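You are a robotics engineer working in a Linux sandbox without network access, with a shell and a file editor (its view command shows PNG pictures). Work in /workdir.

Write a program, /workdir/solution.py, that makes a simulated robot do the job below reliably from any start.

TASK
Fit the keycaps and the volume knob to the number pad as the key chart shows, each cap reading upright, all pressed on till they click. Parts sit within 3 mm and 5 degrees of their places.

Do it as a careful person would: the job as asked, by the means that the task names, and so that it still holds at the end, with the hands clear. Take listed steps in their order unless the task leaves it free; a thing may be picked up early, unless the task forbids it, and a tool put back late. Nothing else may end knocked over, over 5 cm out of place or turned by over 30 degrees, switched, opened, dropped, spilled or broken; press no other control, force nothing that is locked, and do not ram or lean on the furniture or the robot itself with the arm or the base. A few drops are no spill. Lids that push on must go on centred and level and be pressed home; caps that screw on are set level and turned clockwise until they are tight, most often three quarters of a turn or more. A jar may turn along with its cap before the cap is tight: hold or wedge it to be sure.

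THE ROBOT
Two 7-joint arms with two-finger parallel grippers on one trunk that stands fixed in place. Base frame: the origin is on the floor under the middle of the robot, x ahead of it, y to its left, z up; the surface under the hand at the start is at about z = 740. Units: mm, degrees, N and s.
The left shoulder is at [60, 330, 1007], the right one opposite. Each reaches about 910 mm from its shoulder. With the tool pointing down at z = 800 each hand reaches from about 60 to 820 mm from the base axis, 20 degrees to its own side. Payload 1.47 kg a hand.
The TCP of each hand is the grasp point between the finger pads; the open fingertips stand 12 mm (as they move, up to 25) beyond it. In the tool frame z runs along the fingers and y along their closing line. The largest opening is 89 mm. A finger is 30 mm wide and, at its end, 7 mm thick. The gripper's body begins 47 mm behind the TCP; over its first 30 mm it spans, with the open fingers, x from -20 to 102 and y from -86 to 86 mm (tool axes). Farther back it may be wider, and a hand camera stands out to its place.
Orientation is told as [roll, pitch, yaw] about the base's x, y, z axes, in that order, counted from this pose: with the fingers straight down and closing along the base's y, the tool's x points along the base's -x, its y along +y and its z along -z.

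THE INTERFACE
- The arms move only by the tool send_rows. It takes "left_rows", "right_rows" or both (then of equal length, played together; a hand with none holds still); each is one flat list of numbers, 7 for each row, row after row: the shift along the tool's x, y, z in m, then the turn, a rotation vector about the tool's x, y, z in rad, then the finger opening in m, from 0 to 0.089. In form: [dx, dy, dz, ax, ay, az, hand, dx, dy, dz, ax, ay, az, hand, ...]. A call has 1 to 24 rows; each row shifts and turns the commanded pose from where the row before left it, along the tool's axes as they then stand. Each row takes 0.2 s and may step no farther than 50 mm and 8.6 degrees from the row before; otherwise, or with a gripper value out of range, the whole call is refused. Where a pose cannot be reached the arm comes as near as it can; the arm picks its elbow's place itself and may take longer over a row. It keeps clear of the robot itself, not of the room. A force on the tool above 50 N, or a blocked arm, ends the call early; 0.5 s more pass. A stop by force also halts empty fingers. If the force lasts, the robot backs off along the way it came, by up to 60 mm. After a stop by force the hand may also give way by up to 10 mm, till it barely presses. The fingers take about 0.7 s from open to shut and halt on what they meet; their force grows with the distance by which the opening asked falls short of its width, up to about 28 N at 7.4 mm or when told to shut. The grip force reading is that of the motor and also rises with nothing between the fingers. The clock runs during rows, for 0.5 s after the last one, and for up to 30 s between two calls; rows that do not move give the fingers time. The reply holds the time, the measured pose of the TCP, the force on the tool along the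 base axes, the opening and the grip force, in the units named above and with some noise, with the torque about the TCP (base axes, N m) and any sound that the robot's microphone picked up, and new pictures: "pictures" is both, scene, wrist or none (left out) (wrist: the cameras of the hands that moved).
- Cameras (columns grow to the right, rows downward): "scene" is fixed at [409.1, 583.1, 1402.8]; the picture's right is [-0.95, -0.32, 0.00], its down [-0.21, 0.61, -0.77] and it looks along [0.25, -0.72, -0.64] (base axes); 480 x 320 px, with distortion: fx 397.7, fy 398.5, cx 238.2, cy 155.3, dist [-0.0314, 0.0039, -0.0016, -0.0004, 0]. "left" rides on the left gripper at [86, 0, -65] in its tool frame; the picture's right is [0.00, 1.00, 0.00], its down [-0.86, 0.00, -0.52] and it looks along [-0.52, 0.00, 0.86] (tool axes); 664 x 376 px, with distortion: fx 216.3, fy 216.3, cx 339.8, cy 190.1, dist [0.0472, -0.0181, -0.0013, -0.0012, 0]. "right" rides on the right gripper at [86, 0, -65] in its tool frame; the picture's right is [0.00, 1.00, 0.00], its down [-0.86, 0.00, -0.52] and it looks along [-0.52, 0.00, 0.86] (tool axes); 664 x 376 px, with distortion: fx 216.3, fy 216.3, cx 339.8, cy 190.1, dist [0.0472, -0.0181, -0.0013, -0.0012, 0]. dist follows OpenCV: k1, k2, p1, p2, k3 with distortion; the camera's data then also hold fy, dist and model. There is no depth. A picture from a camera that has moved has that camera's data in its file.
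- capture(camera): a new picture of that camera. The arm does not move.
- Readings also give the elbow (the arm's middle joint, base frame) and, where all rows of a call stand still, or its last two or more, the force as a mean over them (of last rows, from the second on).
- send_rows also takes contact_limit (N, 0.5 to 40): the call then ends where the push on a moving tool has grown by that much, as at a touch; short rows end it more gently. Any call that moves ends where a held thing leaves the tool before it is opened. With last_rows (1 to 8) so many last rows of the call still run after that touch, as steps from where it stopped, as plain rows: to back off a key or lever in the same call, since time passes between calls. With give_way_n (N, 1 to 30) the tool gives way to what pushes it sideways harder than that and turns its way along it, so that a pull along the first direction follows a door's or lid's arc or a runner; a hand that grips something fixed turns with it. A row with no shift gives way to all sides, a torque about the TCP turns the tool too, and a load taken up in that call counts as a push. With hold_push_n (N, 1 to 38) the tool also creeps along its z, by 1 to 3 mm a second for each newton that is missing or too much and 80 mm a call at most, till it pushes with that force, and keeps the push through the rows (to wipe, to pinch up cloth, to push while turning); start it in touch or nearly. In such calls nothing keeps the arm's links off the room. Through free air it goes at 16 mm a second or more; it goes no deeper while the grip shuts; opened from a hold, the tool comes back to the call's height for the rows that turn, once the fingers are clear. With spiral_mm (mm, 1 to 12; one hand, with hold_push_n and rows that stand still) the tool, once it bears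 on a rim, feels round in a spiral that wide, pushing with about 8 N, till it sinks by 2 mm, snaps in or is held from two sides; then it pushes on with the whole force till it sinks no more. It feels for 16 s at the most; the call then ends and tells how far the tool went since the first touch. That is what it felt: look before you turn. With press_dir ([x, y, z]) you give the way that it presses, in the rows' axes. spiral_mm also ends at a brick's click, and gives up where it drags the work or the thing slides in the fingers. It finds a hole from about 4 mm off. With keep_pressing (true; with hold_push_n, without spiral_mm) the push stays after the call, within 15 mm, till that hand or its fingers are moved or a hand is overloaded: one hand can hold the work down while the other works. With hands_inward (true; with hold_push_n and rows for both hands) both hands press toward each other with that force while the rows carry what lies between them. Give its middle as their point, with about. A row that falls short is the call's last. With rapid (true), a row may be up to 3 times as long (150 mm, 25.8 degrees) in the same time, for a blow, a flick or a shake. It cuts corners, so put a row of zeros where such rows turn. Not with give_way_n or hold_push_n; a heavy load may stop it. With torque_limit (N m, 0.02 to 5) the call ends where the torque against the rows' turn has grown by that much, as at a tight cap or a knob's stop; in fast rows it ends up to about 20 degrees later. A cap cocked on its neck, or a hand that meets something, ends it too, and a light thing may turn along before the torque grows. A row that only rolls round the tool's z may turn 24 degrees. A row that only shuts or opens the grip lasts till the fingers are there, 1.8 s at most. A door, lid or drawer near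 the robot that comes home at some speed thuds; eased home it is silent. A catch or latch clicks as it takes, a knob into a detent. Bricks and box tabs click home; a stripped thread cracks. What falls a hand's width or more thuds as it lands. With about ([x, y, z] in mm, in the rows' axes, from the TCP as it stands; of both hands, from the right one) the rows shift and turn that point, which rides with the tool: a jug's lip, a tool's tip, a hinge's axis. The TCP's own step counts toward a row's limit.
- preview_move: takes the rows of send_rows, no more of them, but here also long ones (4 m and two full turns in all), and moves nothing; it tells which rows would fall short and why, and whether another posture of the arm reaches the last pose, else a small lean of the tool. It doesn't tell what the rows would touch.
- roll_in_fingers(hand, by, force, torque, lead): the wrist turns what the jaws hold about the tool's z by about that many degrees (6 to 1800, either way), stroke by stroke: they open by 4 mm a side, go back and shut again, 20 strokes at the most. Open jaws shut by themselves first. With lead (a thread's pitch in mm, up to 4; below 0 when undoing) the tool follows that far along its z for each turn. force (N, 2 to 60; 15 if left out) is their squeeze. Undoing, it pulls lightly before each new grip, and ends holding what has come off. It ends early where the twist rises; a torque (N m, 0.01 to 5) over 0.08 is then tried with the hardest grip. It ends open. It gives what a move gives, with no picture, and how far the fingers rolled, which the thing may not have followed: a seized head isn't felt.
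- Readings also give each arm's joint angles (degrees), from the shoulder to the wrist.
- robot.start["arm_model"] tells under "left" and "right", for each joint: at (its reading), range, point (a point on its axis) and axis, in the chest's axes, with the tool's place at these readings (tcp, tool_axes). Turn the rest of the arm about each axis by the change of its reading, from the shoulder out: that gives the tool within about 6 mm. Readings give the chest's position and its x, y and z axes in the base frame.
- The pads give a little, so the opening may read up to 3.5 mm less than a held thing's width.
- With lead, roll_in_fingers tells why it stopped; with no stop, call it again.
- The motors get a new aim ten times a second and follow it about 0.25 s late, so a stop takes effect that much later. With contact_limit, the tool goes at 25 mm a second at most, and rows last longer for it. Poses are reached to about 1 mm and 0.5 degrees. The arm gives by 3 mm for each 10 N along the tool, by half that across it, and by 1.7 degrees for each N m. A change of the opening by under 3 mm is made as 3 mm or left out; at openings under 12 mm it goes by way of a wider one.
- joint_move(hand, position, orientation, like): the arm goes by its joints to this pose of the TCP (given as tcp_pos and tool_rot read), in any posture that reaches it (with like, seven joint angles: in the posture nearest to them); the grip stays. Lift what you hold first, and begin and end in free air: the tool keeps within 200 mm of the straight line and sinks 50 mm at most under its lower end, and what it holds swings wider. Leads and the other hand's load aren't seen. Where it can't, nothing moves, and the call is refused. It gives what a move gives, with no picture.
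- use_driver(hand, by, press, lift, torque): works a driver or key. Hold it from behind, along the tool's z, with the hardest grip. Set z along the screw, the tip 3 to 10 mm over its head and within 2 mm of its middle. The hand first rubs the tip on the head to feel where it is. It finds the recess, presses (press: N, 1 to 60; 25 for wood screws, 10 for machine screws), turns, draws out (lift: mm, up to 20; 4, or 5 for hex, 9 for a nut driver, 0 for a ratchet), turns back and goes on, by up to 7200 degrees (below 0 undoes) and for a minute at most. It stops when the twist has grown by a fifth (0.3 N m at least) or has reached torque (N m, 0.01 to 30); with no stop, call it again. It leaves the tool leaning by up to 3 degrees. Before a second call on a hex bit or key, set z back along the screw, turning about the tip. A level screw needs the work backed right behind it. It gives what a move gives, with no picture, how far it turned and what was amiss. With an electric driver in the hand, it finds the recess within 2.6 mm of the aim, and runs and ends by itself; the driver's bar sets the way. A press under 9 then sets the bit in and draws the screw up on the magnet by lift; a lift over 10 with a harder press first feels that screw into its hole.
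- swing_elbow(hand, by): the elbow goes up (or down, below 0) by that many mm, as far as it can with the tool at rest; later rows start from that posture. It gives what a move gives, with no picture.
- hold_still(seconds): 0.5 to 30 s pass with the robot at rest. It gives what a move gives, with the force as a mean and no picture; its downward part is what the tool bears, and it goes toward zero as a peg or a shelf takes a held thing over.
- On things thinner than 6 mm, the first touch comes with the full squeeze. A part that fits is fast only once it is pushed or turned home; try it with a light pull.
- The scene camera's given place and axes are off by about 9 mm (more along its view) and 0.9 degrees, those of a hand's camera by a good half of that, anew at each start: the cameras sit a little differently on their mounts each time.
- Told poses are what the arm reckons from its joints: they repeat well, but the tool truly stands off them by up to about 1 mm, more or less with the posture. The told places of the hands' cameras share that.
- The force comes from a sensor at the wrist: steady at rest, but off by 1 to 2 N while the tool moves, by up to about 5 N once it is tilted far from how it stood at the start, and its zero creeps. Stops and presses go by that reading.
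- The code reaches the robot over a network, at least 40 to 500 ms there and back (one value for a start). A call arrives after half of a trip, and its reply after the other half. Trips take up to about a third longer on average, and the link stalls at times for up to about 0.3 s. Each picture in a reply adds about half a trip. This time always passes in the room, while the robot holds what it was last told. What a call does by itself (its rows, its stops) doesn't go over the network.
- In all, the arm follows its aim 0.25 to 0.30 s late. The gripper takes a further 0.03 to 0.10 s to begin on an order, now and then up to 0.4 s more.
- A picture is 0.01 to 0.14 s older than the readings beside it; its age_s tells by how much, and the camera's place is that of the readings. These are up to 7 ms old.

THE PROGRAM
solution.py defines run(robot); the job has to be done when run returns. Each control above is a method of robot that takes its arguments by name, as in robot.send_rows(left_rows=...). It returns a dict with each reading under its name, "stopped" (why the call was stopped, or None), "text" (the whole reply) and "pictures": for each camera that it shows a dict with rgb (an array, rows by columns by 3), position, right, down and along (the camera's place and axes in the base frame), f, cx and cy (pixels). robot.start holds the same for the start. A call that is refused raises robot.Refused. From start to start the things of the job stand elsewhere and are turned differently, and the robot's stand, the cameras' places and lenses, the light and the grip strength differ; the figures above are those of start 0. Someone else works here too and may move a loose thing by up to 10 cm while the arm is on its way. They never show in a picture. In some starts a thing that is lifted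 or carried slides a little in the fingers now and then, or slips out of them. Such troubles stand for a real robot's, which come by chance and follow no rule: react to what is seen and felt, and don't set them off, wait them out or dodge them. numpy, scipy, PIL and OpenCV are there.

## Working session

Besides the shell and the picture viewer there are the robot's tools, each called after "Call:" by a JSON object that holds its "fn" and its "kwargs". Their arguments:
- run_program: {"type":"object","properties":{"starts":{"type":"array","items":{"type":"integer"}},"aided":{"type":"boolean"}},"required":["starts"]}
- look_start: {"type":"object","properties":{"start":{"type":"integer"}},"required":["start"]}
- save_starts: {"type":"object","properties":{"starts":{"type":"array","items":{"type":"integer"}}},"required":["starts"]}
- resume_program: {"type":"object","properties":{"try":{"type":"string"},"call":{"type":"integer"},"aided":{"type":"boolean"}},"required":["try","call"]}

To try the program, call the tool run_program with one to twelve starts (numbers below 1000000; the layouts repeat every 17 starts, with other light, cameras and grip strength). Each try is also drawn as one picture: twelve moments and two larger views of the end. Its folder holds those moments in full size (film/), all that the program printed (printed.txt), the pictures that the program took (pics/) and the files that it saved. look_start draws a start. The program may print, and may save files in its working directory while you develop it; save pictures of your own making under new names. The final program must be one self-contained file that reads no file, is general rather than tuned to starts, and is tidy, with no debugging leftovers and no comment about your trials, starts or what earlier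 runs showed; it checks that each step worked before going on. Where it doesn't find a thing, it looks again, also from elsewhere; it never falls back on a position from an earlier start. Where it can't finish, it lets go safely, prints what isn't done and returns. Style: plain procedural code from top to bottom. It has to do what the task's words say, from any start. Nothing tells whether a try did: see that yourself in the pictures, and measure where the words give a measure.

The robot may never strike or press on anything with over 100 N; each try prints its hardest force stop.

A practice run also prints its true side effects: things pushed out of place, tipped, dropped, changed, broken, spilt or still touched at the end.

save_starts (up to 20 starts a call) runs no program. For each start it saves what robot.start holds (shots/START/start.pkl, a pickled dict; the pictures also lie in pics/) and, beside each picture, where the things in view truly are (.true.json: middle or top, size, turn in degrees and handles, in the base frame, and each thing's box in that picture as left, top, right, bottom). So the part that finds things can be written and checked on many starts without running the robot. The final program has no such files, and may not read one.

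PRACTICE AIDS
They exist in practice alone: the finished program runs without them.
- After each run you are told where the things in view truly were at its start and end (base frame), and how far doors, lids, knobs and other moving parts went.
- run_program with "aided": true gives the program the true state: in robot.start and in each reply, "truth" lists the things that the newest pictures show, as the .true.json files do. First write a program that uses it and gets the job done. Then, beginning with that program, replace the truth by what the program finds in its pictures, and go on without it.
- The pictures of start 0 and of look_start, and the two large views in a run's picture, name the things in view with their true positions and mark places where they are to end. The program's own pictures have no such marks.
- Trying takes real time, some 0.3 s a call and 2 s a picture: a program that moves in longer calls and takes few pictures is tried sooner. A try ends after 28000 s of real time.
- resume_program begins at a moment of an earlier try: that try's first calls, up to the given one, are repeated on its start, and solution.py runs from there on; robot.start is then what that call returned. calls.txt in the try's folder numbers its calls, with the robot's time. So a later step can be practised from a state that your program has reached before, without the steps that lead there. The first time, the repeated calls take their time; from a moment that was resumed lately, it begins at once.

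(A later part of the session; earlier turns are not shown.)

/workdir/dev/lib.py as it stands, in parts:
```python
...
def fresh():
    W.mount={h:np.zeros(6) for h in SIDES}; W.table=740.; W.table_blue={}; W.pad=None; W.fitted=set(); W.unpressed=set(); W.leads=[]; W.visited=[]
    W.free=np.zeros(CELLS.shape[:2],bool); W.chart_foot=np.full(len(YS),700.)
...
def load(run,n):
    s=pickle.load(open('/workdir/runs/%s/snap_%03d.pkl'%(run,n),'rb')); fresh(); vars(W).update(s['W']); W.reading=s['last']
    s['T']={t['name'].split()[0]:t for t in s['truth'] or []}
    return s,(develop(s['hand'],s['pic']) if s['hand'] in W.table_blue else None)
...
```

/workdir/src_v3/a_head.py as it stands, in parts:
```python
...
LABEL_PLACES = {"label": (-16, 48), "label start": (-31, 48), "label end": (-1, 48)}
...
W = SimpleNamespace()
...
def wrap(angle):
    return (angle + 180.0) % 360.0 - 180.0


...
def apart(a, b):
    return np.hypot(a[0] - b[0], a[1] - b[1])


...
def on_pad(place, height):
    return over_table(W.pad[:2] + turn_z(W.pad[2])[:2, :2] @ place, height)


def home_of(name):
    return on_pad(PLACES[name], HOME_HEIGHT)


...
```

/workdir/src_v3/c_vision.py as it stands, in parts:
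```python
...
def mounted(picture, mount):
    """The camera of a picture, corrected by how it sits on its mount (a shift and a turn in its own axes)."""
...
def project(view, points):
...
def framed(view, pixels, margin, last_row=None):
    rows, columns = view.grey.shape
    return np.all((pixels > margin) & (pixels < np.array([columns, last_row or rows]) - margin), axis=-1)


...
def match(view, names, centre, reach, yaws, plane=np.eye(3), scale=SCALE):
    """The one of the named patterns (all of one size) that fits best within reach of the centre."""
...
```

Call:
{"fn": "run_program", "kwargs": {"starts": [102,103,104,105,106,107,108,109,110,111,112,113], "aided": false}}

```text
start 102: the program ran to its end; ended at 816 s after 651 calls; force stops 0; side effects: none; picture: runs/024_start102/film.png
truly, at the start (base frame, mm): number pad middle [659.0, -26.0, 754.0], turned 83.0 degrees; volume knob middle [586.0, 95.0, 747.0], turned 93.0 degrees; seven keycap middle [502.0, -108.0, 746.0], turned 176.0 degrees; eight keycap middle [672.0, -116.0, 746.0], turned -67.0 degrees; nine keycap middle [634.0, -132.0, 746.0], turned -16.0 degrees; minus keycap middle [656.0, 218.0, 746.0], turned 86.0 degrees; four keycap middle [533.0, 37.0, 746.0], turned 122.0 degrees; five keycap middle [525.0, -20.0, 746.0], turned -153.0 degrees; six keycap middle [436.0, 57.0, 746.0], turned -48.0 degrees; plus keycap middle [734.0, -177.0, 746.0], turned 30.0 degrees; one keycap middle [575.0, -137.0, 746.0], turned -133.0 degrees; two keycap middle [382.0, 77.0, 746.0], turned 124.0 degrees; three keycap middle [664.0, -232.0, 746.0], turned 153.0 degrees; enter keycap middle [564.0, 155.0, 746.0], turned -42.0 degrees; zero keycap middle [459.0,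 -87.0, 746.0], turned 119.0 degrees; point keycap middle [426.0, -5.0, 746.0], turned 95.0 degrees
truly, at the end (base frame, mm): number pad middle [659.0, -26.0, 754.0], turned 83.0 degrees; volume knob middle [613.0, 13.0, 764.0], turned 89.0 degrees; seven keycap middle [638.0, -56.0, 765.0], turned 83.0 degrees; eight keycap middle [641.0, -34.0, 765.0], turned 84.0 degrees; nine keycap middle [643.0, -13.0, 765.0], turned 83.0 degrees; minus keycap middle [646.0, 9.0, 765.0], turned 83.0 degrees; four keycap middle [660.0, -59.0, 765.0], turned 83.0 degrees; five keycap middle [662.0, -37.0, 765.0], turned 83.0 degrees; six keycap middle [665.0, -15.0, 765.0], turned 82.0 degrees; plus keycap middle [668.0, 7.0, 765.0], turned 81.0 degrees; one keycap middle [682.0, -62.0, 765.0], turned 83.0 degrees; two keycap middle [684.0, -40.0, 765.0], turned 84.0 degrees; three keycap middle [687.0, -18.0, 765.0], turned 82.0 degrees; enter keycap middle [701.0, 2.0, 765.0], turned 83.0 degrees; zero keycap middle [705.0, -53.0, 765.0], turned 83.0 degrees; thumb nut middle [460.0, 535.0, 746.0], turned 90.0 degrees
Trying again: the 9 has slid in the fingers
All parts are on and have clicked.

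start 103: the program ran to its end; ended at 1140 s after 737 calls; force stops 0; side effects: none; picture: runs/024_start103/film.png
truly, at the start (base frame, mm): number pad middle [715.0, 48.0, 754.0], turned 42.0 degrees; volume knob middle [490.0, -46.0, 747.0], turned -154.0 degrees; seven keycap middle [583.0, -28.0, 746.0], turned -144.0 degrees; eight keycap middle [728.0, 279.0, 746.0], turned 93.0 degrees; nine keycap middle [535.0, 151.0, 746.0], turned -36.0 degrees; minus keycap middle [552.0, 28.0, 746.0], turned -127.0 degrees; four keycap middle [553.0, 95.0, 746.0], turned -127.0 degrees; five keycap middle [617.0, 212.0, 746.0], turned -48.0 degrees; six keycap middle [764.0, 171.0, 746.0], turned -161.0 degrees; plus keycap middle [715.0, 199.0, 746.0], turned -7.0 degrees; one keycap middle [741.0, -149.0, 746.0], turned 79.0 degrees; two keycap middle [580.0, 147.0, 746.0], turned 13.0 degrees; three keycap middle [513.0, 38.0, 746.0], turned -168.0 degrees; enter keycap middle [665.0, -115.0, 746.0], turned -41.0 degrees; zero keycap middle [446.0, 210.0, 746.0], turned 3.0 degrees; point keycap middle [569.0, 200.0, 746.0], turned -120.0 degrees
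truly, at the end (base frame, mm): number pad middle [714.0, 48.0, 754.0], turned 42.0 degrees; volume knob middle [705.0, 107.0, 764.0], turned -146.0 degrees; seven keycap middle [678.0, 38.0, 765.0], turned 42.0 degrees; eight keycap middle [694.0, 53.0, 765.0], turned 41.0 degrees; nine keycap middle [711.0, 68.0, 765.0], turned 44.0 degrees; minus keycap middle [727.0, 83.0, 765.0], turned 41.0 degrees; four keycap middle [693.0, 22.0, 765.0], turned 42.0 degrees; five keycap middle [709.0, 37.0, 765.0], turned 40.0 degrees; six keycap middle [726.0, 52.0, 765.0], turned 42.0 degrees; plus keycap middle [742.0, 66.0, 765.0], turned 41.0 degrees; one keycap middle [708.0, 6.0, 765.0], turned 41.0 degrees; two keycap middle [724.0, 21.0, 765.0], turned 42.0 degrees; three keycap middle [740.0, 35.0, 765.0], turned 43.0 degrees; enter keycap middle [764.0, 42.0, 765.0], turned 42.0 degrees; zero keycap middle [731.0, -3.0, 765.0], turned 42.0 degrees; point keycap middle [755.0, 19.0, 765.0], turned 43.0 degrees
Trying again: the 7 has slid in the fingers
Trying again: the 4 has slid in the fingers
Trying again: the fingers did not get a proper hold of the 3
Trying again: the left hand was stopped: stopped in row 5 (left hand): the held thing left the tool; the commanded pose is now the measured one
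Trying again: the left hand was stopped: stopped in row 5 (left hand): the held thing left the tool; the commanded pose is now the measured one
All parts are on and have clicked.

start 104: the program ran to its end; ended at 1030 s after 707 calls; force stops 0; side effects: none; picture: runs/024_start104/film.png
truly, at the start (base frame, mm): number pad middle [675.0, 18.0, 754.0], turned -20.0 degrees; volume knob middle [533.0, -19.0, 747.0], turned -17.0 degrees; seven keycap middle [727.0, 152.0, 746.0], turned -169.0 degrees; eight keycap middle [538.0, 177.0, 746.0], turned -53.0 degrees; nine keycap middle [449.0, -74.0, 746.0], turned -93.0 degrees; minus keycap middle [483.0, 210.0, 746.0], turned 12.0 degrees; four keycap middle [634.0, 243.0, 746.0], turned 96.0 degrees; five keycap middle [490.0, -44.0, 746.0], turned -81.0 degrees; six keycap middle [646.0, -231.0, 746.0], turned -134.0 degrees; plus keycap middle [492.0, -89.0, 746.0], turned 4.0 degrees; one keycap middle [472.0, 4.0, 746.0], turned -130.0 degrees; two keycap middle [665.0, 200.0, 746.0], turned -144.0 degrees; three keycap middle [731.0, -177.0, 746.0], turned -79.0 degrees; enter keycap middle [548.0, -111.0, 746.0], turned 32.0 degrees; zero keycap middle [366.0, 168.0, 746.0], turned 54.0 degrees; point keycap middle [541.0, 66.0, 746.0], turned 159.0 degrees
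truly, at the end (base frame, mm): number pad middle [675.0, 18.0, 754.0], turned -20.0 degrees; volume knob middle [723.0, 54.0, 764.0], turned -28.0 degrees; seven keycap middle [649.0, 45.0, 765.0], turned -18.0 degrees; eight keycap middle [670.0, 38.0, 765.0], turned -21.0 degrees; nine keycap middle [691.0, 30.0, 765.0], turned -22.0 degrees; minus keycap middle [711.0, 23.0, 765.0], turned -20.0 degrees; four keycap middle [642.0, 25.0, 765.0], turned -18.0 degrees; five keycap middle [662.0, 17.0, 765.0], turned -20.0 degrees; six keycap middle [683.0, 10.0, 765.0], turned -20.0 degrees; plus keycap middle [704.0, 2.0, 765.0], turned -16.0 degrees; one keycap middle [634.0, 4.0, 765.0], turned -21.0 degrees; two keycap middle [655.0, -4.0, 765.0], turned -20.0 degrees; three keycap middle [676.0, -11.0, 765.0], turned -21.0 degrees; enter keycap middle [693.0, -29.0, 765.0], turned -20.0 degrees; zero keycap middle [637.0, -21.0, 765.0], turned -20.0 degrees; point keycap middle [668.0, -32.0, 765.0], turned -20.0 degrees
Trying again: the 7 has slid in the fingers
All parts are on and have clicked.

start 105: the program ran to its end; ended at 945 s after 668 calls; force stops 0; side effects: none; picture: runs/024_start105/film.png
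truly, at the start (base frame, mm): number pad middle [615.0, -18.0, 754.0], turned -89.0 degrees; volume knob middle [523.0, 85.0, 747.0], turned 41.0 degrees; seven keycap middle [634.0, 73.0, 746.0], turned 159.0 degrees; eight keycap middle [714.0, 141.0, 746.0], turned -96.0 degrees; nine keycap middle [668.0, 116.0, 746.0], turned 82.0 degrees; minus keycap middle [576.0, 124.0, 746.0], turned -120.0 degrees; four keycap middle [413.0, -2.0, 746.0], turned 72.0 degrees; five keycap middle [724.0, -137.0, 746.0], turned 39.0 degrees; six keycap middle [615.0, -216.0, 746.0], turned -147.0 degrees; plus keycap middle [551.0, -117.0, 746.0], turned -126.0 degrees; one keycap middle [627.0, -170.0, 746.0], turned -147.0 degrees; two keycap middle [476.0, 119.0, 746.0], turned 113.0 degrees; three keycap middle [440.0, -81.0, 746.0], turned 44.0 degrees; enter keycap middle [727.0, -222.0, 746.0], turned -53.0 degrees; zero keycap middle [601.0, 264.0, 746.0], turned 69.0 degrees; point keycap middle [639.0, -107.0, 746.0], turned 141.0 degrees
truly, at the end (base frame, mm): number pad middle [615.0, -18.0, 754.0], turned -89.0 degrees; volume knob middle [666.0, -50.0, 764.0], turned 46.0 degrees; seven keycap middle [632.0, 15.0, 765.0], turned -90.0 degrees; eight keycap middle [632.0, -7.0, 765.0], turned -89.0 degrees; nine keycap middle [632.0, -29.0, 765.0], turned -90.0 degrees; minus keycap middle [633.0, -51.0, 765.0], turned -90.0 degrees; four keycap middle [610.0, 15.0, 765.0], turned -89.0 degrees; five keycap middle [610.0, -7.0, 765.0], turned -90.0 degrees; six keycap middle [610.0, -29.0, 765.0], turned -89.0 degrees; plus keycap middle [611.0, -51.0, 765.0], turned -90.0 degrees; one keycap middle [588.0, 15.0, 765.0], turned -89.0 degrees; two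 keycap middle [588.0, -7.0, 765.0], turned -87.0 degrees; three keycap middle [588.0, -29.0, 765.0], turned -90.0 degrees; enter keycap middle [578.0, -51.0, 765.0], turned -89.0 degrees; zero keycap middle [566.0, 4.0, 765.0], turned -90.0 degrees; point keycap middle [566.0, -29.0, 765.0], turned -92.0 degrees
Trying again: the 7 has slid in the fingers
All parts are on and have clicked.

start 106: the program ran to its end; ended at 1166 s after 875 calls; force stops 0; side effects: none; picture: runs/024_start106/film.png
truly, at the start (base frame, mm): number pad middle [421.0, 269.0, 754.0], turned 5.0 degrees; volume knob middle [523.0, -2.0, 747.0], turned 141.0 degrees; seven keycap middle [587.0, 41.0, 746.0], turned 29.0 degrees; eight keycap middle [644.0, 25.0, 746.0], turned 105.0 degrees; nine keycap middle [644.0, -55.0, 746.0], turned -17.0 degrees; minus keycap middle [692.0, 154.0, 746.0], turned 159.0 degrees; four keycap middle [632.0, 202.0, 746.0], turned 96.0 degrees; five keycap middle [743.0, 171.0, 746.0], turned -92.0 degrees; six keycap middle [542.0, -124.0, 746.0], turned -18.0 degrees; plus keycap middle [726.0, -46.0, 746.0], turned 102.0 degrees; one keycap middle [647.0, -229.0, 746.0], turned -11.0 degrees; two keycap middle [542.0, 111.0, 746.0], turned -69.0 degrees; three keycap middle [597.0, -80.0, 746.0], turned -71.0 degrees; enter keycap middle [647.0, 99.0, 746.0], turned 81.0 degrees; zero keycap middle [487.0, -155.0, 746.0], turned 53.0 degrees; point keycap middle [453.0, 94.0, 746.0], turned 133.0 degrees
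truly, at the end (base frame, mm): number pad middle [421.0, 269.0, 754.0], turned 5.0 degrees; volume knob middle [449.0, 322.0, 764.0], turned 140.0 degrees; seven keycap middle [386.0, 283.0, 765.0], turned 7.0 degrees; eight keycap middle [408.0, 285.0, 765.0], turned 5.0 degrees; nine keycap middle [430.0, 287.0, 765.0], turned 5.0 degrees; minus keycap middle [452.0, 289.0, 765.0], turned 5.0 degrees; four keycap middle [388.0, 262.0, 765.0], turned 5.0 degrees; five keycap middle [410.0, 263.0, 765.0], turned 4.0 degrees; six keycap middle [432.0, 265.0, 765.0], turned 5.0 degrees; plus keycap middle [454.0, 267.0, 765.0], turned 4.0 degrees; one keycap middle [390.0, 240.0, 765.0], turned 6.0 degrees; two keycap middle [412.0, 241.0, 765.0], turned 5.0 degrees; three keycap middle [434.0, 243.0, 765.0], turned 5.0 degrees; enter keycap middle [457.0, 234.0, 765.0], turned 5.0 degrees; zero keycap middle [403.0, 219.0, 765.0], turned 5.0 degrees; point keycap middle [436.0, 221.0, 765.0], turned 4.0 degrees
Trying again: the left hand was stopped: stopped in row 14 (left hand): the held thing left the tool; the commanded pose is now the measured one
Trying again: the left hand was stopped: stopped in row 10 (left hand): the held thing left the tool; the commanded pose is now the measured one
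Trying again: the 8 has slid in the fingers
Trying again: the left hand was stopped: stopped in row 9 (left hand): the held thing left the tool; the commanded pose is now the measured one
Trying again: the 5 has slid in the fingers
All parts are on and have clicked.

start 107: the program ran to its end; ended at 1416 s after 813 calls; force stops 0; side effects: none; picture: runs/024_start107/film.png
truly, at the start (base frame, mm): number pad middle [673.0, -85.0, 754.0], turned 172.0 degrees; volume knob middle [565.0, -240.0, 747.0], turned 94.0 degrees; seven keycap middle [729.0, 95.0, 746.0], turned 140.0 degrees; eight keycap middle [632.0, 208.0, 746.0], turned 81.0 degrees; nine keycap middle [498.0, -63.0, 746.0], turned 96.0 degrees; minus keycap middle [468.0, -113.0, 746.0], turned -150.0 degrees; four keycap middle [467.0, 169.0, 746.0], turned 95.0 degrees; five keycap middle [376.0, 172.0, 746.0], turned 147.0 degrees; six keycap middle [501.0, -255.0, 746.0], turned -59.0 degrees; plus keycap middle [706.0, -272.0, 746.0], turned -66.0 degrees; one keycap middle [574.0, 75.0, 746.0], turned 132.0 degrees; two keycap middle [478.0, 60.0, 746.0], turned 70.0 degrees; three keycap middle [447.0, -21.0, 746.0], turned -5.0 degrees; enter keycap middle [695.0, -197.0, 746.0], turned 57.0 degrees; zero keycap middle [553.0, -70.0, 746.0], turned -77.0 degrees; point keycap middle [657.0, 250.0, 746.0], turned 87.0 degrees
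truly, at the end (base frame, mm): number pad middle [673.0, -84.0, 754.0], turned 172.0 degrees; volume knob middle [634.0, -130.0, 764.0], turned 93.0 degrees; seven keycap middle [703.0, -106.0, 765.0], turned 172.0 degrees; eight keycap middle [682.0, -103.0, 765.0], turned 172.0 degrees; nine keycap middle [660.0, -100.0, 765.0], turned 172.0 degrees; minus keycap middle [638.0, -97.0, 765.0], turned 172.0 degrees; four keycap middle [706.0, -84.0, 765.0], turned 173.0 degrees; five keycap middle [684.0, -81.0, 765.0], turned 171.0 degrees; six keycap middle [663.0, -78.0, 765.0], turned 173.0 degrees; plus keycap middle [641.0, -75.0, 765.0], turned 172.0 degrees; one keycap middle [709.0, -62.0, 765.0], turned 172.0 degrees; two keycap middle [687.0, -59.0, 765.0], turned 172.0 degrees; three keycap middle [666.0, -56.0, 765.0], turned 173.0 degrees; enter keycap middle [645.0, -42.0, 765.0], turned 173.0 degrees; zero keycap middle [701.0, -39.0, 765.0], turned 173.0 degrees; point keycap middle [668.0, -34.0, 765.0], turned 172.0 degrees
Trying again: the fingers did not get a proper hold of the Enter
Trying again: the 0 has slid in the fingers
Trying again: the right hand was stopped: stopped in row 8 (right hand): the held thing left the tool; the commanded pose is now the measured one
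Trying again: the right hand was stopped: stopped in row 12 (right hand): the held thing left the tool; the commanded pose is now the measured one
All parts are on and have clicked.

start 108: the program ran to its end; ended at 802 s after 635 calls; force stops 0; side effects: none; picture: runs/024_start108/film.png
truly, at the start (base frame, mm): number pad middle [491.0, -173.0, 754.0], turned -115.0 degrees; volume knob middle [632.0, 29.0, 747.0], turned 67.0 degrees; seven keycap middle [590.0, -62.0, 746.0], turned 27.0 degrees; eight keycap middle [591.0, -20.0, 746.0], turned -81.0 degrees; nine keycap middle [614.0, -192.0, 746.0], turned 154.0 degrees; minus keycap middle [688.0, -268.0, 746.0], turned 34.0 degrees; four keycap middle [612.0, -248.0, 746.0], turned 154.0 degrees; five keycap middle [645.0, 89.0, 746.0], turned -134.0 degrees; six keycap middle [622.0, -112.0, 746.0], turned -19.0 degrees; plus keycap middle [680.0, -211.0, 746.0], turned 121.0 degrees; one keycap middle [709.0, -37.0, 746.0], turned -98.0 degrees; two keycap middle [687.0, -159.0, 746.0], turned 173.0 degrees; three keycap middle [542.0, 97.0, 746.0], turned 166.0 degrees; enter keycap middle [480.0, -33.0, 746.0], turned 22.0 degrees; zero keycap middle [598.0, 180.0, 746.0], turned -37.0 degrees; point keycap middle [421.0, 5.0, 746.0], turned -34.0 degrees
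truly, at the end (base frame, mm): number pad middle [491.0, -173.0, 754.0], turned -115.0 degrees; volume knob middle [522.0, -224.0, 764.0], turned 77.0 degrees; seven keycap middle [520.0, -150.0, 765.0], turned -115.0 degrees; eight keycap middle [511.0, -170.0, 765.0], turned -115.0 degrees; nine keycap middle [502.0, -190.0, 765.0], turned -114.0 degrees; minus keycap middle [492.0, -210.0, 765.0], turned -115.0 degrees; four keycap middle [500.0, -141.0, 765.0], turned -115.0 degrees; five keycap middle [491.0, -161.0, 765.0], turned -116.0 degrees; six keycap middle [482.0, -180.0, 765.0], turned -114.0 degrees; plus keycap middle [472.0, -200.0, 765.0], turned -115.0 degrees; one keycap middle [480.0, -131.0, 765.0], turned -115.0 degrees; two keycap middle [471.0, -151.0, 765.0], turned -114.0 degrees; three keycap middle [462.0, -171.0, 765.0], turned -115.0 degrees; enter keycap middle [442.0, -187.0, 765.0], turned -115.0 degrees; zero keycap middle [456.0, -132.0, 765.0], turned -115.0 degrees; point keycap middle [442.0, -162.0, 765.0], turned -114.0 degrees
All parts are on and have clicked.

start 109: the program ran to its end; ended at 1006 s after 671 calls; force stops 0; side effects: none; picture: runs/024_start109/film.png
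truly, at the start (base frame, mm): number pad middle [702.0, -177.0, 754.0], turned 2.0 degrees; volume knob middle [493.0, -97.0, 747.0], turned 137.0 degrees; seven keycap middle [509.0, -22.0, 746.0], turned 116.0 degrees; eight keycap middle [562.0, -184.0, 746.0], turned -43.0 degrees; nine keycap middle [501.0, -390.0, 746.0], turned -133.0 degrees; minus keycap middle [541.0, -268.0, 746.0], turned -25.0 degrees; four keycap middle [515.0, 80.0, 746.0], turned -19.0 degrees; five keycap middle [700.0, 123.0, 746.0], turned 178.0 degrees; six keycap middle [642.0, -330.0, 746.0], turned 35.0 degrees; plus keycap middle [387.0, -213.0, 746.0], turned 113.0 degrees; one keycap middle [683.0, 10.0, 746.0], turned 23.0 degrees; two keycap middle [440.0, -203.0, 746.0], turned 154.0 degrees; three keycap middle [490.0, 33.0, 746.0], turned -3.0 degrees; enter keycap middle [619.0, -74.0, 746.0], turned 130.0 degrees; zero keycap middle [381.0, 103.0, 746.0], turned 56.0 degrees; point keycap middle [467.0, 112.0, 746.0], turned -75.0 degrees
truly, at the end (base frame, mm): five keycap middle [691.0, -182.0, 765.0], turned 2.0 degrees; blade fuse middle [552.0, -457.0, 752.0], turned -90.0 degrees; blade fuse middle [552.0, -413.0, 752.0], turned -90.0 degrees; thumb nut middle [468.0, 380.0, 746.0], turned 90.0 degrees; contact block middle [600.0, -435.0, 755.0], turned -90.0 degrees; battery shell middle [565.0, -630.0, 748.0], turned -90.0 degrees; small foam holder middle [600.0, -435.0, 745.0], turned -90.0 degrees; large foam holder middle [620.0, 480.0, 745.0], turned -90.0 degrees; guard board middle [647.0, -435.0, 753.0], turned -90.0 degrees; battery cover middle [685.0, -630.0, 747.0], turned -90.0 degrees; cell rest middle [610.0, -835.0, 743.0], turned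 -90.0 degrees; battery leaflet middle [869.0, -630.0, 873.0], turned -90.0 degrees
All parts are on and have clicked.

start 110: the program ran to its end; ended at 862 s after 617 calls; force stops 0; side effects: none; picture: runs/024_start110/film.png
truly, at the start (base frame, mm): number pad middle [572.0, -191.0, 754.0], turned 160.0 degrees; volume knob middle [664.0, -34.0, 747.0], turned 94.0 degrees; seven keycap middle [427.0, -72.0, 746.0], turned -55.0 degrees; eight keycap middle [725.0, 120.0, 746.0], turned -178.0 degrees; nine keycap middle [364.0, -190.0, 746.0], turned -66.0 degrees; minus keycap middle [631.0, -80.0, 746.0], turned -58.0 degrees; four keycap middle [658.0, 54.0, 746.0], turned -146.0 degrees; five keycap middle [565.0, 62.0, 746.0], turned -99.0 degrees; six keycap middle [455.0, -336.0, 746.0], turned 126.0 degrees; plus keycap middle [462.0, -188.0, 746.0], turned 89.0 degrees; one keycap middle [692.0, -74.0, 746.0], turned 64.0 degrees; two keycap middle [547.0, -18.0, 746.0], turned -28.0 degrees; three keycap middle [676.0, -237.0, 746.0], turned 1.0 degrees; enter keycap middle [503.0, 109.0, 746.0], turned 54.0 degrees; zero keycap middle [604.0, 206.0, 746.0], turned -2.0 degrees; point keycap middle [482.0, 37.0, 746.0], turned 152.0 degrees
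truly, at the end (base frame, mm): number pad middle [571.0, -190.0, 754.0], turned 160.0 degrees; volume knob middle [523.0, -226.0, 764.0], turned 117.0 degrees; seven keycap middle [597.0, -218.0, 765.0], turned 162.0 degrees; eight keycap middle [576.0, -210.0, 765.0], turned 161.0 degrees; nine keycap middle [555.0, -203.0, 765.0], turned 159.0 degrees; minus keycap middle [534.0, -195.0, 765.0], turned 161.0 degrees; four keycap middle [604.0, -197.0, 765.0], turned 159.0 degrees; five keycap middle [583.0, -189.0, 765.0], turned 159.0 degrees; six keycap middle [563.0, -182.0, 765.0], turned 160.0 degrees; plus keycap middle [542.0, -175.0, 765.0], turned 160.0 degrees; one keycap middle [611.0, -176.0, 765.0], turned 160.0 degrees; two keycap middle [591.0, -169.0, 765.0], turned 160.0 degrees; three keycap middle [570.0, -161.0, 765.0], turned 161.0 degrees; enter keycap middle [553.0, -143.0, 765.0], turned 160.0 degrees; zero keycap middle [609.0, -152.0, 765.0], turned 160.0 degrees; point keycap middle [578.0, -141.0, 765.0], turned 159.0 degrees
All parts are on and have clicked.

start 111: the program ran to its end; ended at 863 s after 669 calls; force stops 0; side effects: none; picture: runs/024_start111/film.png
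truly, at the start (base frame, mm): number pad middle [622.0, -37.0, 754.0], turned -14.0 degrees; volume knob middle [401.0, -189.0, 747.0], turned 20.0 degrees; seven keycap middle [532.0, 221.0, 746.0], turned 97.0 degrees; eight keycap middle [562.0, 73.0, 746.0], turned 61.0 degrees; nine keycap middle [710.0, -391.0, 746.0], turned -73.0 degrees; minus keycap middle [630.0, -255.0, 746.0], turned -27.0 degrees; four keycap middle [437.0, 102.0, 746.0], turned 117.0 degrees; five keycap middle [627.0, 164.0, 746.0], turned -106.0 degrees; six keycap middle [571.0, -150.0, 746.0], turned -84.0 degrees; plus keycap middle [559.0, -313.0, 746.0], turned -143.0 degrees; one keycap middle [485.0, -268.0, 746.0], turned 90.0 degrees; two keycap middle [529.0, -116.0, 746.0], turned 92.0 degrees; three keycap middle [519.0, -54.0, 746.0], turned -120.0 degrees; enter keycap middle [495.0, -101.0, 746.0], turned -178.0 degrees; zero keycap middle [453.0, 37.0, 746.0], turned 30.0 degrees; point keycap middle [532.0, 144.0, 746.0], turned 52.0 degrees
truly, at the end (base frame, mm): number pad middle [622.0, -37.0, 754.0], turned -14.0 degrees; volume knob middle [666.0, 3.0, 764.0], turned 80.0 degrees; seven keycap middle [594.0, -13.0, 765.0], turned -14.0 degrees; eight keycap middle [615.0, -18.0, 765.0], turned -14.0 degrees; nine keycap middle [637.0, -23.0, 765.0], turned -14.0 degrees; minus keycap middle [658.0, -29.0, 765.0], turned -14.0 degrees; four keycap middle [589.0, -34.0, 765.0], turned -12.0 degrees; five keycap middle [610.0, -39.0, 765.0], turned -14.0 degrees; six keycap middle [631.0, -45.0, 765.0], turned -15.0 degrees; plus keycap middle [653.0, -50.0, 765.0], turned -13.0 degrees; one keycap middle [583.0, -55.0, 765.0], turned -14.0 degrees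; two keycap middle [605.0, -61.0, 765.0], turned -13.0 degrees; three keycap middle [626.0, -66.0, 765.0], turned -12.0 degrees; enter keycap middle [645.0, -82.0, 765.0], turned -14.0 degrees; zero keycap middle [589.0, -79.0, 765.0], turned -14.0 degrees; point keycap middle [621.0, -87.0, 765.0], turned -14.0 degrees
Trying again: the 7 has slid in the fingers
All parts are on and have clicked.

start 112: the program ran to its end; ended at 887 s after 658 calls; force stops 0; side effects: none; picture: runs/024_start112/film.png
truly, at the start (base frame, mm): number pad middle [485.0, -106.0, 754.0], turned 94.0 degrees; volume knob middle [737.0, -175.0, 747.0], turned -100.0 degrees; seven keycap middle [643.0, -42.0, 746.0], turned -75.0 degrees; eight keycap middle [416.0, 10.0, 746.0], turned -40.0 degrees; nine keycap middle [583.0, -219.0, 746.0], turned -1.0 degrees; minus keycap middle [487.0, -4.0, 746.0], turned 62.0 degrees; four keycap middle [565.0, -20.0, 746.0], turned -77.0 degrees; five keycap middle [488.0, 148.0, 746.0], turned -142.0 degrees; six keycap middle [696.0, -236.0, 746.0], turned -40.0 degrees; plus keycap middle [708.0, -76.0, 746.0], turned -159.0 degrees; one keycap middle [735.0, -286.0, 746.0], turned -107.0 degrees; two keycap middle [728.0, 182.0, 746.0], turned 98.0 degrees; three keycap middle [643.0, -198.0, 746.0], turned 0.0 degrees; enter keycap middle [601.0, -132.0, 746.0], turned -174.0 degrees; zero keycap middle [432.0, 115.0, 746.0], turned -109.0 degrees; point keycap middle [676.0, 160.0, 746.0], turned 151.0 degrees
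truly, at the end (base frame, mm): number pad middle [485.0, -106.0, 754.0], turned 94.0 degrees; volume knob middle [432.0, -77.0, 764.0], turned -132.0 degrees; seven keycap middle [470.0, -140.0, 765.0], turned 96.0 degrees; eight keycap middle [469.0, -118.0, 765.0], turned 93.0 degrees; nine keycap middle [467.0, -96.0, 765.0], turned 94.0 degrees; minus keycap middle [465.0, -75.0, 765.0], turned 95.0 degrees; four keycap middle [492.0, -139.0, 765.0], turned 94.0 degrees; five keycap middle [491.0, -117.0, 765.0], turned 94.0 degrees; six keycap middle [489.0, -95.0, 765.0], turned 94.0 degrees; plus keycap middle [487.0, -73.0, 765.0], turned 95.0 degrees; one keycap middle [514.0, -137.0, 765.0], turned 94.0 degrees; two keycap middle [512.0, -115.0, 765.0], turned 95.0 degrees; three keycap middle [511.0, -93.0, 765.0], turned 95.0 degrees; enter keycap middle [520.0, -70.0, 765.0], turned 94.0 degrees; zero keycap middle [535.0, -124.0, 765.0], turned 94.0 degrees; point keycap middle [533.0, -91.0, 765.0], turned 95.0 degrees
Trying again: the 4 has slid in the fingers
Trying again: there is no part to be read at [ 794. -301.]
All parts are on and have clicked.

start 113: the program ran to its end; ended at 1125 s after 766 calls; force stops 0; side effects: none; picture: runs/024_start113/film.png
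truly, at the start (base frame, mm): number pad middle [717.0, 22.0, 754.0], turned -2.0 degrees; volume knob middle [656.0, 154.0, 747.0], turned 134.0 degrees; seven keycap middle [583.0, 84.0, 746.0], turned -48.0 degrees; eight keycap middle [618.0, 374.0, 746.0], turned 106.0 degrees; nine keycap middle [574.0, 159.0, 746.0], turned 102.0 degrees; minus keycap middle [449.0, 265.0, 746.0], turned -45.0 degrees; four keycap middle [527.0, 208.0, 746.0], turned 174.0 degrees; five keycap middle [675.0, 321.0, 746.0], turned 52.0 degrees; six keycap middle [804.0, -153.0, 746.0], turned -159.0 degrees; plus keycap middle [613.0, 147.0, 746.0], turned 24.0 degrees; one keycap middle [724.0, -108.0, 746.0], turned 112.0 degrees; two keycap middle [766.0, 199.0, 746.0], turned 109.0 degrees; three keycap middle [598.0, -59.0, 746.0], turned 123.0 degrees; enter keycap middle [488.0, 117.0, 746.0], turned -62.0 degrees; zero keycap middle [596.0, -12.0, 746.0], turned 170.0 degrees; point keycap middle [501.0, 47.0, 746.0], turned 64.0 degrees
truly, at the end (base frame, mm): number pad middle [718.0, 27.0, 754.0], turned -3.0 degrees; volume knob middle [754.0, 76.0, 764.0], turned -47.0 degrees; seven keycap middle [686.0, 46.0, 765.0], turned -2.0 degrees; eight keycap middle [708.0, 45.0, 765.0], turned -2.0 degrees; nine keycap middle [730.0, 44.0, 765.0], turned -2.0 degrees; minus keycap middle [752.0, 43.0, 765.0], turned -4.0 degrees; four keycap middle [685.0, 24.0, 765.0], turned -3.0 degrees; five keycap middle [707.0, 23.0, 765.0], turned -2.0 degrees; six keycap middle [729.0, 22.0, 765.0], turned -3.0 degrees; plus keycap middle [751.0, 21.0, 765.0], turned -3.0 degrees; one keycap middle [684.0, 2.0, 765.0], turned -3.0 degrees; two keycap middle [706.0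, 1.0, 765.0], turned -2.0 degrees; three keycap middle [728.0, 0.0, 765.0], turned -3.0 degrees; enter keycap middle [750.0, -12.0, 765.0], turned -3.0 degrees; zero keycap middle [694.0, -20.0, 765.0], turned -3.0 degrees; point keycap middle [727.0, -22.0, 765.0], turned -3.0 degrees
Trying again: the knob is no longer where it was
Trying again: the 4 has slid in the fingers
All parts are on and have clicked.
```

View /workdir/runs/024_start109/film.png

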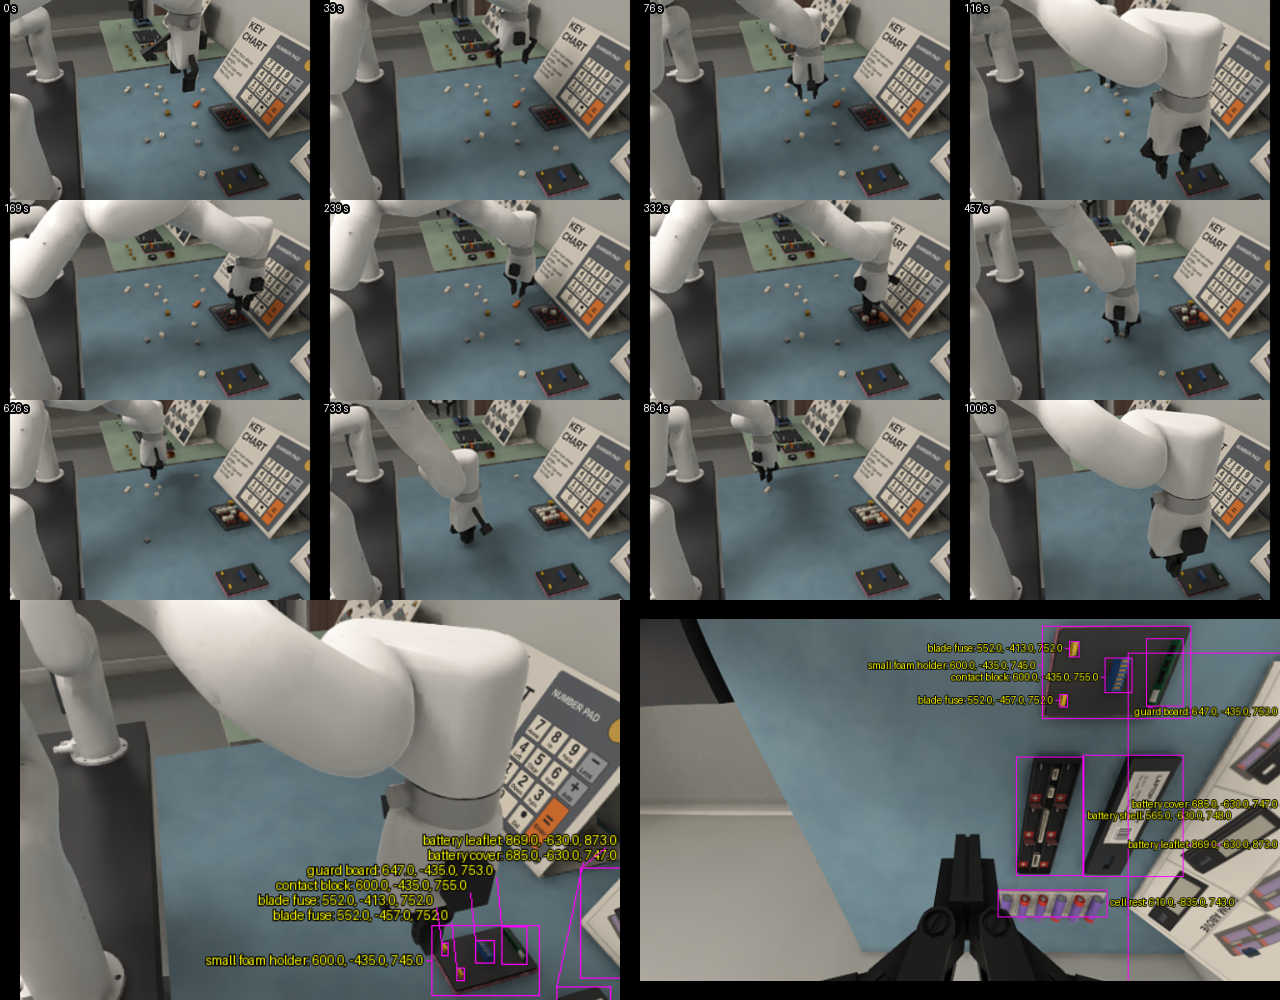

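```bash
cd /workdir && ls runs/024_start109 runs/024_start109/film; tail -8 runs/024_start109/calls.txt | cut -c1-250; ls runs/024_start109/pics | tail -4
```

```text
runs/024_start109:
calls.txt
film
film.png
pics
printed.txt
solution.py

runs/024_start109/film:
00_0s.png
01_33s.png
02_76s.png
03_116s.png
04_169s.png
05_239s.png
06_332s.png
07_457s.png
08_626s.png
09_733s.png
10_864s.png
11_1006s.png
664 990.5 s send_rows
665 992.4 s send_rows
666 994.1 s send_rows
667 995.8 s send_rows
668 997.3 s send_rows
669 997.6 s preview_move
670 1003.2 s send_rows
671 1006.2 s send_rows
710_right.json
710_right.png
715_right.json
715_right.png
```

```bash
cd /workdir && cat dev/data.py | head -40; ls runs/024_start104/pics | wc -l; cat runs/024_start104/pics/$(ls runs/024_start104/pics | tail -2 | head -1); cat src/z_dev.py
```

```text
import glob,pickle,numpy as np
def snaps(run,pat=''):
    out=[]
    for f in sorted(glob.glob('/workdir/runs/%s/snap_*%s*.pkl'%(run,pat))):
        s=pickle.load(open(f,'rb')); s['file']=f; s['T']={t['name'].split()[0]:t for t in s['truth'] or [] if 'keycap' in t['name'] or t['name'] in('number pad','volume knob')}; out.append(s)
    return out
RUNS=['014_start%d'%i for i in (0,6,9,22,28,30,31,25,16,24,29,19)]
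274
{"position": [653.6, 32.8, 899.3], "right": [1.0, 0.0003, -0.0001], "down": [0.0003, -0.8557, 0.5174], "along": [0.0, -0.5174, -0.8557], "f": 216.3, "cx": 339.8, "cy": 190.1, "fy": 216.3, "dist": [0.0472, -0.0181, -0.0013, -0.0012, 0], "model": "radial", "age_s": 0.108}

# ================= development block (not in the final file) =================
import pickle as _pickle, traceback as _tb, time as _time
_LOG = open('log.txt', 'w'); _D = SimpleNamespace(n=0, T={}, depth=0)
_NM = dict(zip(PLACES, 'seven eight nine minus four five six plus one two three enter zero point volume'.split()))
np.set_printoptions(precision=1, suppress=True, linewidth=200)
def _log(*a):
    print('%6.1f' % W.reading['time'] if hasattr(W, 'reading') else '', '  ' * _D.depth, *a, file=_LOG); _LOG.flush()
def _short(v):
    if isinstance(v, SimpleNamespace): return 'view' if hasattr(v, 'picture') else '<' + ' '.join('%s=%s' % (k, _short(x)) for k, x in vars(v).items()) + '>'
    if isinstance(v, np.ndarray): return str(v) if v.size < 10 else 'arr%d' % len(v)
    if isinstance(v, float): return '%.2f' % v
    if isinstance(v, (list, tuple)): return '(' + ','.join(map(_short, v)) + ')' if len(v) < 6 else 'list%d' % len(v)
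    return str(v)
def _truth(name):
    t = _D.T.get(_NM[name]); p = _D.T.get('number')
    if not t or not p: return ''
    d = turn_z(-p['yaw'])[:2, :2] @ (np.array(t['centre'][:2]) - p['centre'][:2]) - PLACES[name]
    return 'TRUE %s c%s yaw%.0f tilt%s z%s off%s dyaw%.0f pad%s %.0f' % (name, t['centre'], t['yaw'], t['tilt'], t['foot_top_z'], d, wrap(t['yaw'] - p['yaw']), p['centre'][:2], p['yaw'])
def _wrap(name, enter=True):
    f = globals()[name]
    def g(*a, **k):
        if enter: _log('>' + name, *map(_short, a)); _D.depth += 1
        try: r = f(*a, **k)
        except Exception as e:
            if not hasattr(e, 'told'): e.told = 1; _log('!!', repr(e)[:300], '' if isinstance(e, RuntimeError) else _tb.format_exc())
            raise
        finally: _D.depth -= enter
        if r is not None or not enter: _log('=' + name, *([] if enter else map(_short, a[1:])), '->', _short(r))
        if name == 'track_pad': _log('   pad', W.pad)
        if name in ('read_again',): _log('  ', _truth(a[1]))
        if name == 'seen_offset': _log('  ', _truth(a[0].name))
        if name in ('find_stray', 'outline'): [_log('  ', _truth(n)) for n in W.astray]
        if name == 'take_stray': _log('   grasp', _short(W.held))
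        if name == 'fit_mount': _log('   mount', W.mount[a[0]])
        if name == 'feel_table': _log('   level %.2f' % W.table)
        if name == 'survey': _log('   pad', W.pad, 'leads', len(W.leads))
        return r
    globals()[name] = g
for _n in 'survey find_pad feel_table calibrate park straighten_arm pick set_down put_on push_home twist press follow_lead rescue roll_over take_stray overview drag_toward_label'.split():
    if _n in globals(): _wrap(_n)
for _n in 'read_part read_again track_pad seen_offset choose_grasp fit_mount search_label find_stray outline knob_is_upright'.split(): _wrap(_n, False)
class _Proxy:
    def __init__(s, r): s.r = r; s.start = r.start; s.Refused = r.Refused; s.calls = 0
    def __getattr__(s, m):
        def call(**k):
            r = getattr(s.r, m)(**k); s.calls += 1
            for t in r.get('truth') or []: _D.T[t['name'].split()[0]] = t
            if m == 'capture':
                h = k['camera']; r['pictures'][h]['n'] = _D.n; _log('#%d pic %03d' % (s.calls, _D.n))
                _pickle.dump({'pic': r['pictures'][h], 'hand': h, 'last': {a: b for a, b in W.reading.items() if a != 'pictures'}, 'truth': r.get('truth'),
                              'W': {a: b for a, b in vars(W).items() if a not in ('robot', 'reading', 'free', 'overview')}, 'free': np.packbits(W.free),
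                              'ov': W.overview and (W.overview.hand, W.overview.yaw, W.overview.pad, W.overview.picture.get('n'))}, open('snap_%03d.pkl' % _D.n, 'wb')); _D.n += 1
            elif m == 'preview_move':
                if 'short' in r['text']: _log('#%d preview' % s.calls, r['text'][:160].replace('\n', ' '))
            else:
                h = k.get('hand') or ('left' if 'left_rows' in k else 'right')
                extra = [l[:120] for l in r['text'].split('\n') if not l.startswith(('time', 'left_', 'right_', 'chest', 'left joints', 'right joints', 'stopped in', 'truth'))]
                _log('#%d' % s.calls, h[0], r[h + '_tcp_pos'], r[h + '_tool_rot'], 'F', r[h + '_contact_force'], 'w', r[h + '_grip_width'], 'J', np.round(r[h + '_joint angles']).astype(int).tolist(), ('STOP ' + r['stopped'][:110]) if r['stopped'] else '', extra or '')
            return r
        return call
_run = run
def run(robot):
    _run(_Proxy(robot))
    _log('END', len(W.fitted))
```

```bash
cd /workdir && cat > dev/x1.py <<'E'
exec(open('/workdir/dev/lib.py').read())
import json
from PIL import Image
run=sys.argv[1]; pad0=np.array(eval(sys.argv[2]),float); names=sys.argv[3:]
fresh(); W.table_blue={'left':0.3,'right':0.3}
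for f in sorted(glob.glob('/workdir/runs/%s/pics/*.json'%run)):
    if 'scene' in f: continue
    p=json.load(open(f)); p['rgb']=np.array(Image.open(f[:-4]+'png').convert('RGB')); p['position']=np.array(p['position'])
    v=mounted(p,np.zeros(6)); v.grey=p['rgb'].astype(np.float32).mean(axis=2)
    W.pad=pad0.copy()
    if not framed(v,project(v,on_pad((0,0),20)),20) or apart(v.at,W.pad)>170: continue
    lab=match(v,['label'],on_pad(LABEL_PLACES['label'],15),10,[W.pad[2]])
    out=[]
    for n in names:
        g=match(v,[n],home_of(n),9,[W.pad[2]])
        if g.score>0.87: out.append('%s %.1f (s%.2f r%.1f)'%(n,wrap(g.yaw-pad0[2]),g.score,g.rise))
    print(f.split('/')[-1][:-5],'z%.0f'%v.at[2],'label %.1f s%.2f'%(wrap(lab.yaw-pad0[2]),lab.score) if lab.score>0.85 else '-',' | '.join(out))
E
python dev/x1.py 024_start104 "(675,18,-20)" + 7 4 9 | tail -80
```

```text
013_left z995 label 0.8 s0.91 
030_right z997 - 
089_left z925 label 0.1 s0.94 
092_left z965 label 0.4 s0.95 
108_left z908 - 
111_left z892 - 
117_left z900 label 0.2 s0.95 
135_left z964 label 0.3 s0.95 
145_right z882 label 0.2 s0.96 
150_right z838 - 
156_right z882 - 
159_right z861 - 
164_right z900 - 
177_right z900 label 0.4 s0.97 
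192_right z965 label 0.3 s0.94 
208_right z908 label 0.3 s0.98 
211_right z888 label 0.2 s0.98 
216_right z900 - 
228_right z899 label 0.6 s0.87 
243_right z964 label 0.3 s0.96 
259_right z900 label 0.3 s0.97 
262_right z880 label 0.2 s0.97 
267_right z900 label 0.2 s0.98 
279_right z900 label 0.2 s0.98 
292_right z964 label 0.3 s0.96 
320_right z882 label 0.2 s0.97 
323_right z861 label 0.3 s0.96 
328_right z899 - 
342_right z964 label 0.3 s0.96 
350_left z880 label -0.2 s0.90 
360_left z882 label 0.1 s0.92 
373_left z881 label 0.4 s0.93 
377_left z837 label 0.1 s0.88 
381_left z881 label 0.5 s0.92 
384_left z861 label 0.1 s0.89 7 0.2 (s0.93 r6.5)
389_left z899 label 0.7 s0.91 7 1.4 (s0.98 r1.9)
402_left z964 label 0.4 s0.96 7 1.6 (s0.94 r1.9)
417_left z881 label 0.0 s0.91 7 0.4 (s0.97 r2.3)
420_left z861 label 0.3 s0.91 7 -0.2 (s0.96 r1.1)
425_left z899 label -0.2 s0.89 7 1.3 (s0.97 r1.0)
439_left z964 label 0.3 s0.96 7 1.7 (s0.94 r-0.1)
453_left z900 - 
456_left z879 - 
462_left z900 label 0.2 s0.96 + 1.7 (s0.97 r4.1) | 7 1.2 (s0.94 r2.2)
475_left z964 label 0.2 s0.93 + 4.1 (s0.97 r-0.9) | 7 1.1 (s0.93 r2.3)
491_left z881 label 0.8 s0.91 + 2.6 (s0.97 r2.0) | 7 0.2 (s0.97 r0.9)
494_left z861 label 0.7 s0.89 + 3.1 (s0.98 r2.0) | 7 2.0 (s0.96 r0.8)
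499_left z900 - + 2.9 (s0.98 r0.7) | 7 -0.1 (s0.97 r2.0)
514_left z964 label 0.1 s0.95 + 2.3 (s0.96 r-1.6) | 7 1.0 (s0.93 r-0.5)
531_left z881 label 0.4 s0.93 7 2.0 (s0.97 r0.6)
534_left z861 label -0.3 s0.89 7 1.1 (s0.96 r0.9) | 9 -3.1 (s0.88 r5.5)
540_left z899 label -0.3 s0.90 + 3.2 (s0.98 r1.4) | 7 1.8 (s0.97 r-0.8) | 9 -0.2 (s0.96 r2.2)
554_left z964 label 0.3 s0.95 + 2.4 (s0.96 r-1.4) | 7 0.5 (s0.94 r-1.4) | 9 -0.8 (s0.96 r1.7)
569_left z881 label 0.4 s0.93 + 3.3 (s0.95 r1.1) | 7 1.5 (s0.90 r1.8) | 9 -1.2 (s0.88 r2.5)
572_left z861 label 0.6 s0.90 + 3.3 (s0.96 r0.4)
577_left z899 label -0.1 s0.90 + 3.2 (s0.96 r0.3) | 7 1.2 (s0.97 r-0.3) | 9 -1.2 (s0.98 r1.5)
591_left z964 label 0.2 s0.95 + 2.9 (s0.96 r1.5) | 7 1.8 (s0.95 r1.4) | 9 -1.1 (s0.94 r3.7)
607_left z881 label 0.1 s0.93 7 0.8 (s0.96 r0.9) | 9 -2.4 (s0.91 r1.9)
610_left z861 label 0.1 s0.92 7 1.2 (s0.97 r1.4)
617_left z899 label 0.3 s0.95 + 3.2 (s0.97 r1.9) | 7 1.1 (s0.98 r0.2) | 9 -2.4 (s0.97 r2.2)
632_left z964 label 0.4 s0.91 + 2.6 (s0.96 r3.3) | 7 1.2 (s0.94 r0.7) | 9 -1.9 (s0.96 r6.1)
646_left z881 label 0.1 s0.93 + 4.8 (s0.92 r1.8) | 7 1.6 (s0.94 r3.2)
649_left z861 label 0.2 s0.94 + 2.8 (s0.95 r-0.1) | 4 -0.5 (s0.93 r5.8)
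654_left z899 label 0.2 s0.95 + 3.4 (s0.97 r0.7) | 7 1.2 (s0.99 r0.8) | 4 2.6 (s0.98 r3.7) | 9 -1.9 (s0.98 r1.9)
666_left z899 label 0.3 s0.96 + 3.0 (s0.97 r1.8) | 7 1.5 (s0.99 r0.6) | 4 -1.4 (s0.97 r3.8) | 9 -1.4 (s0.98 r2.0)
678_left z964 label 0.5 s0.90 + 3.8 (s0.94 r2.1) | 7 0.6 (s0.95 r3.7) | 4 0.7 (s0.97 r1.0) | 9 -1.5 (s0.95 r1.0)
694_left z901 - 7 2.0 (s0.93 r0.6)
697_left z881 - 7 1.4 (s0.93 r1.5) | 9 -0.9 (s0.94 r0.9)
702_left z900 label 0.2 s0.93 + 1.8 (s0.98 r2.5) | 7 1.0 (s0.95 r0.3) | 4 1.3 (s0.95 r0.8) | 9 -1.5 (s0.98 r1.9)
713_left z899 label 0.4 s0.96 + 1.2 (s0.96 r0.8) | 7 1.5 (s0.98 r2.6) | 4 2.0 (s0.97 r0.6) | 9 -1.8 (s0.98 r2.0)
727_left z964 label 0.4 s0.95 + 3.3 (s0.97 r1.3) | 7 0.0 (s0.94 r-3.1) | 4 1.0 (s0.97 r1.1) | 9 -1.3 (s0.95 r1.5)
741_left z881 label 0.2 s0.94 7 0.9 (s0.97 r1.5) | 4 1.6 (s0.98 r1.6) | 9 -2.5 (s0.93 r2.0)
744_left z861 label 0.1 s0.94 7 1.1 (s0.96 r0.3) | 4 1.3 (s0.98 r1.0) | 9 -0.6 (s0.92 r1.2)
752_right z899 - + 3.0 (s0.99 r-10.8) | 7 1.1 (s0.99 r-10.5) | 4 0.9 (s0.99 r-10.6) | 9 -2.1 (s0.99 r-10.2)
```

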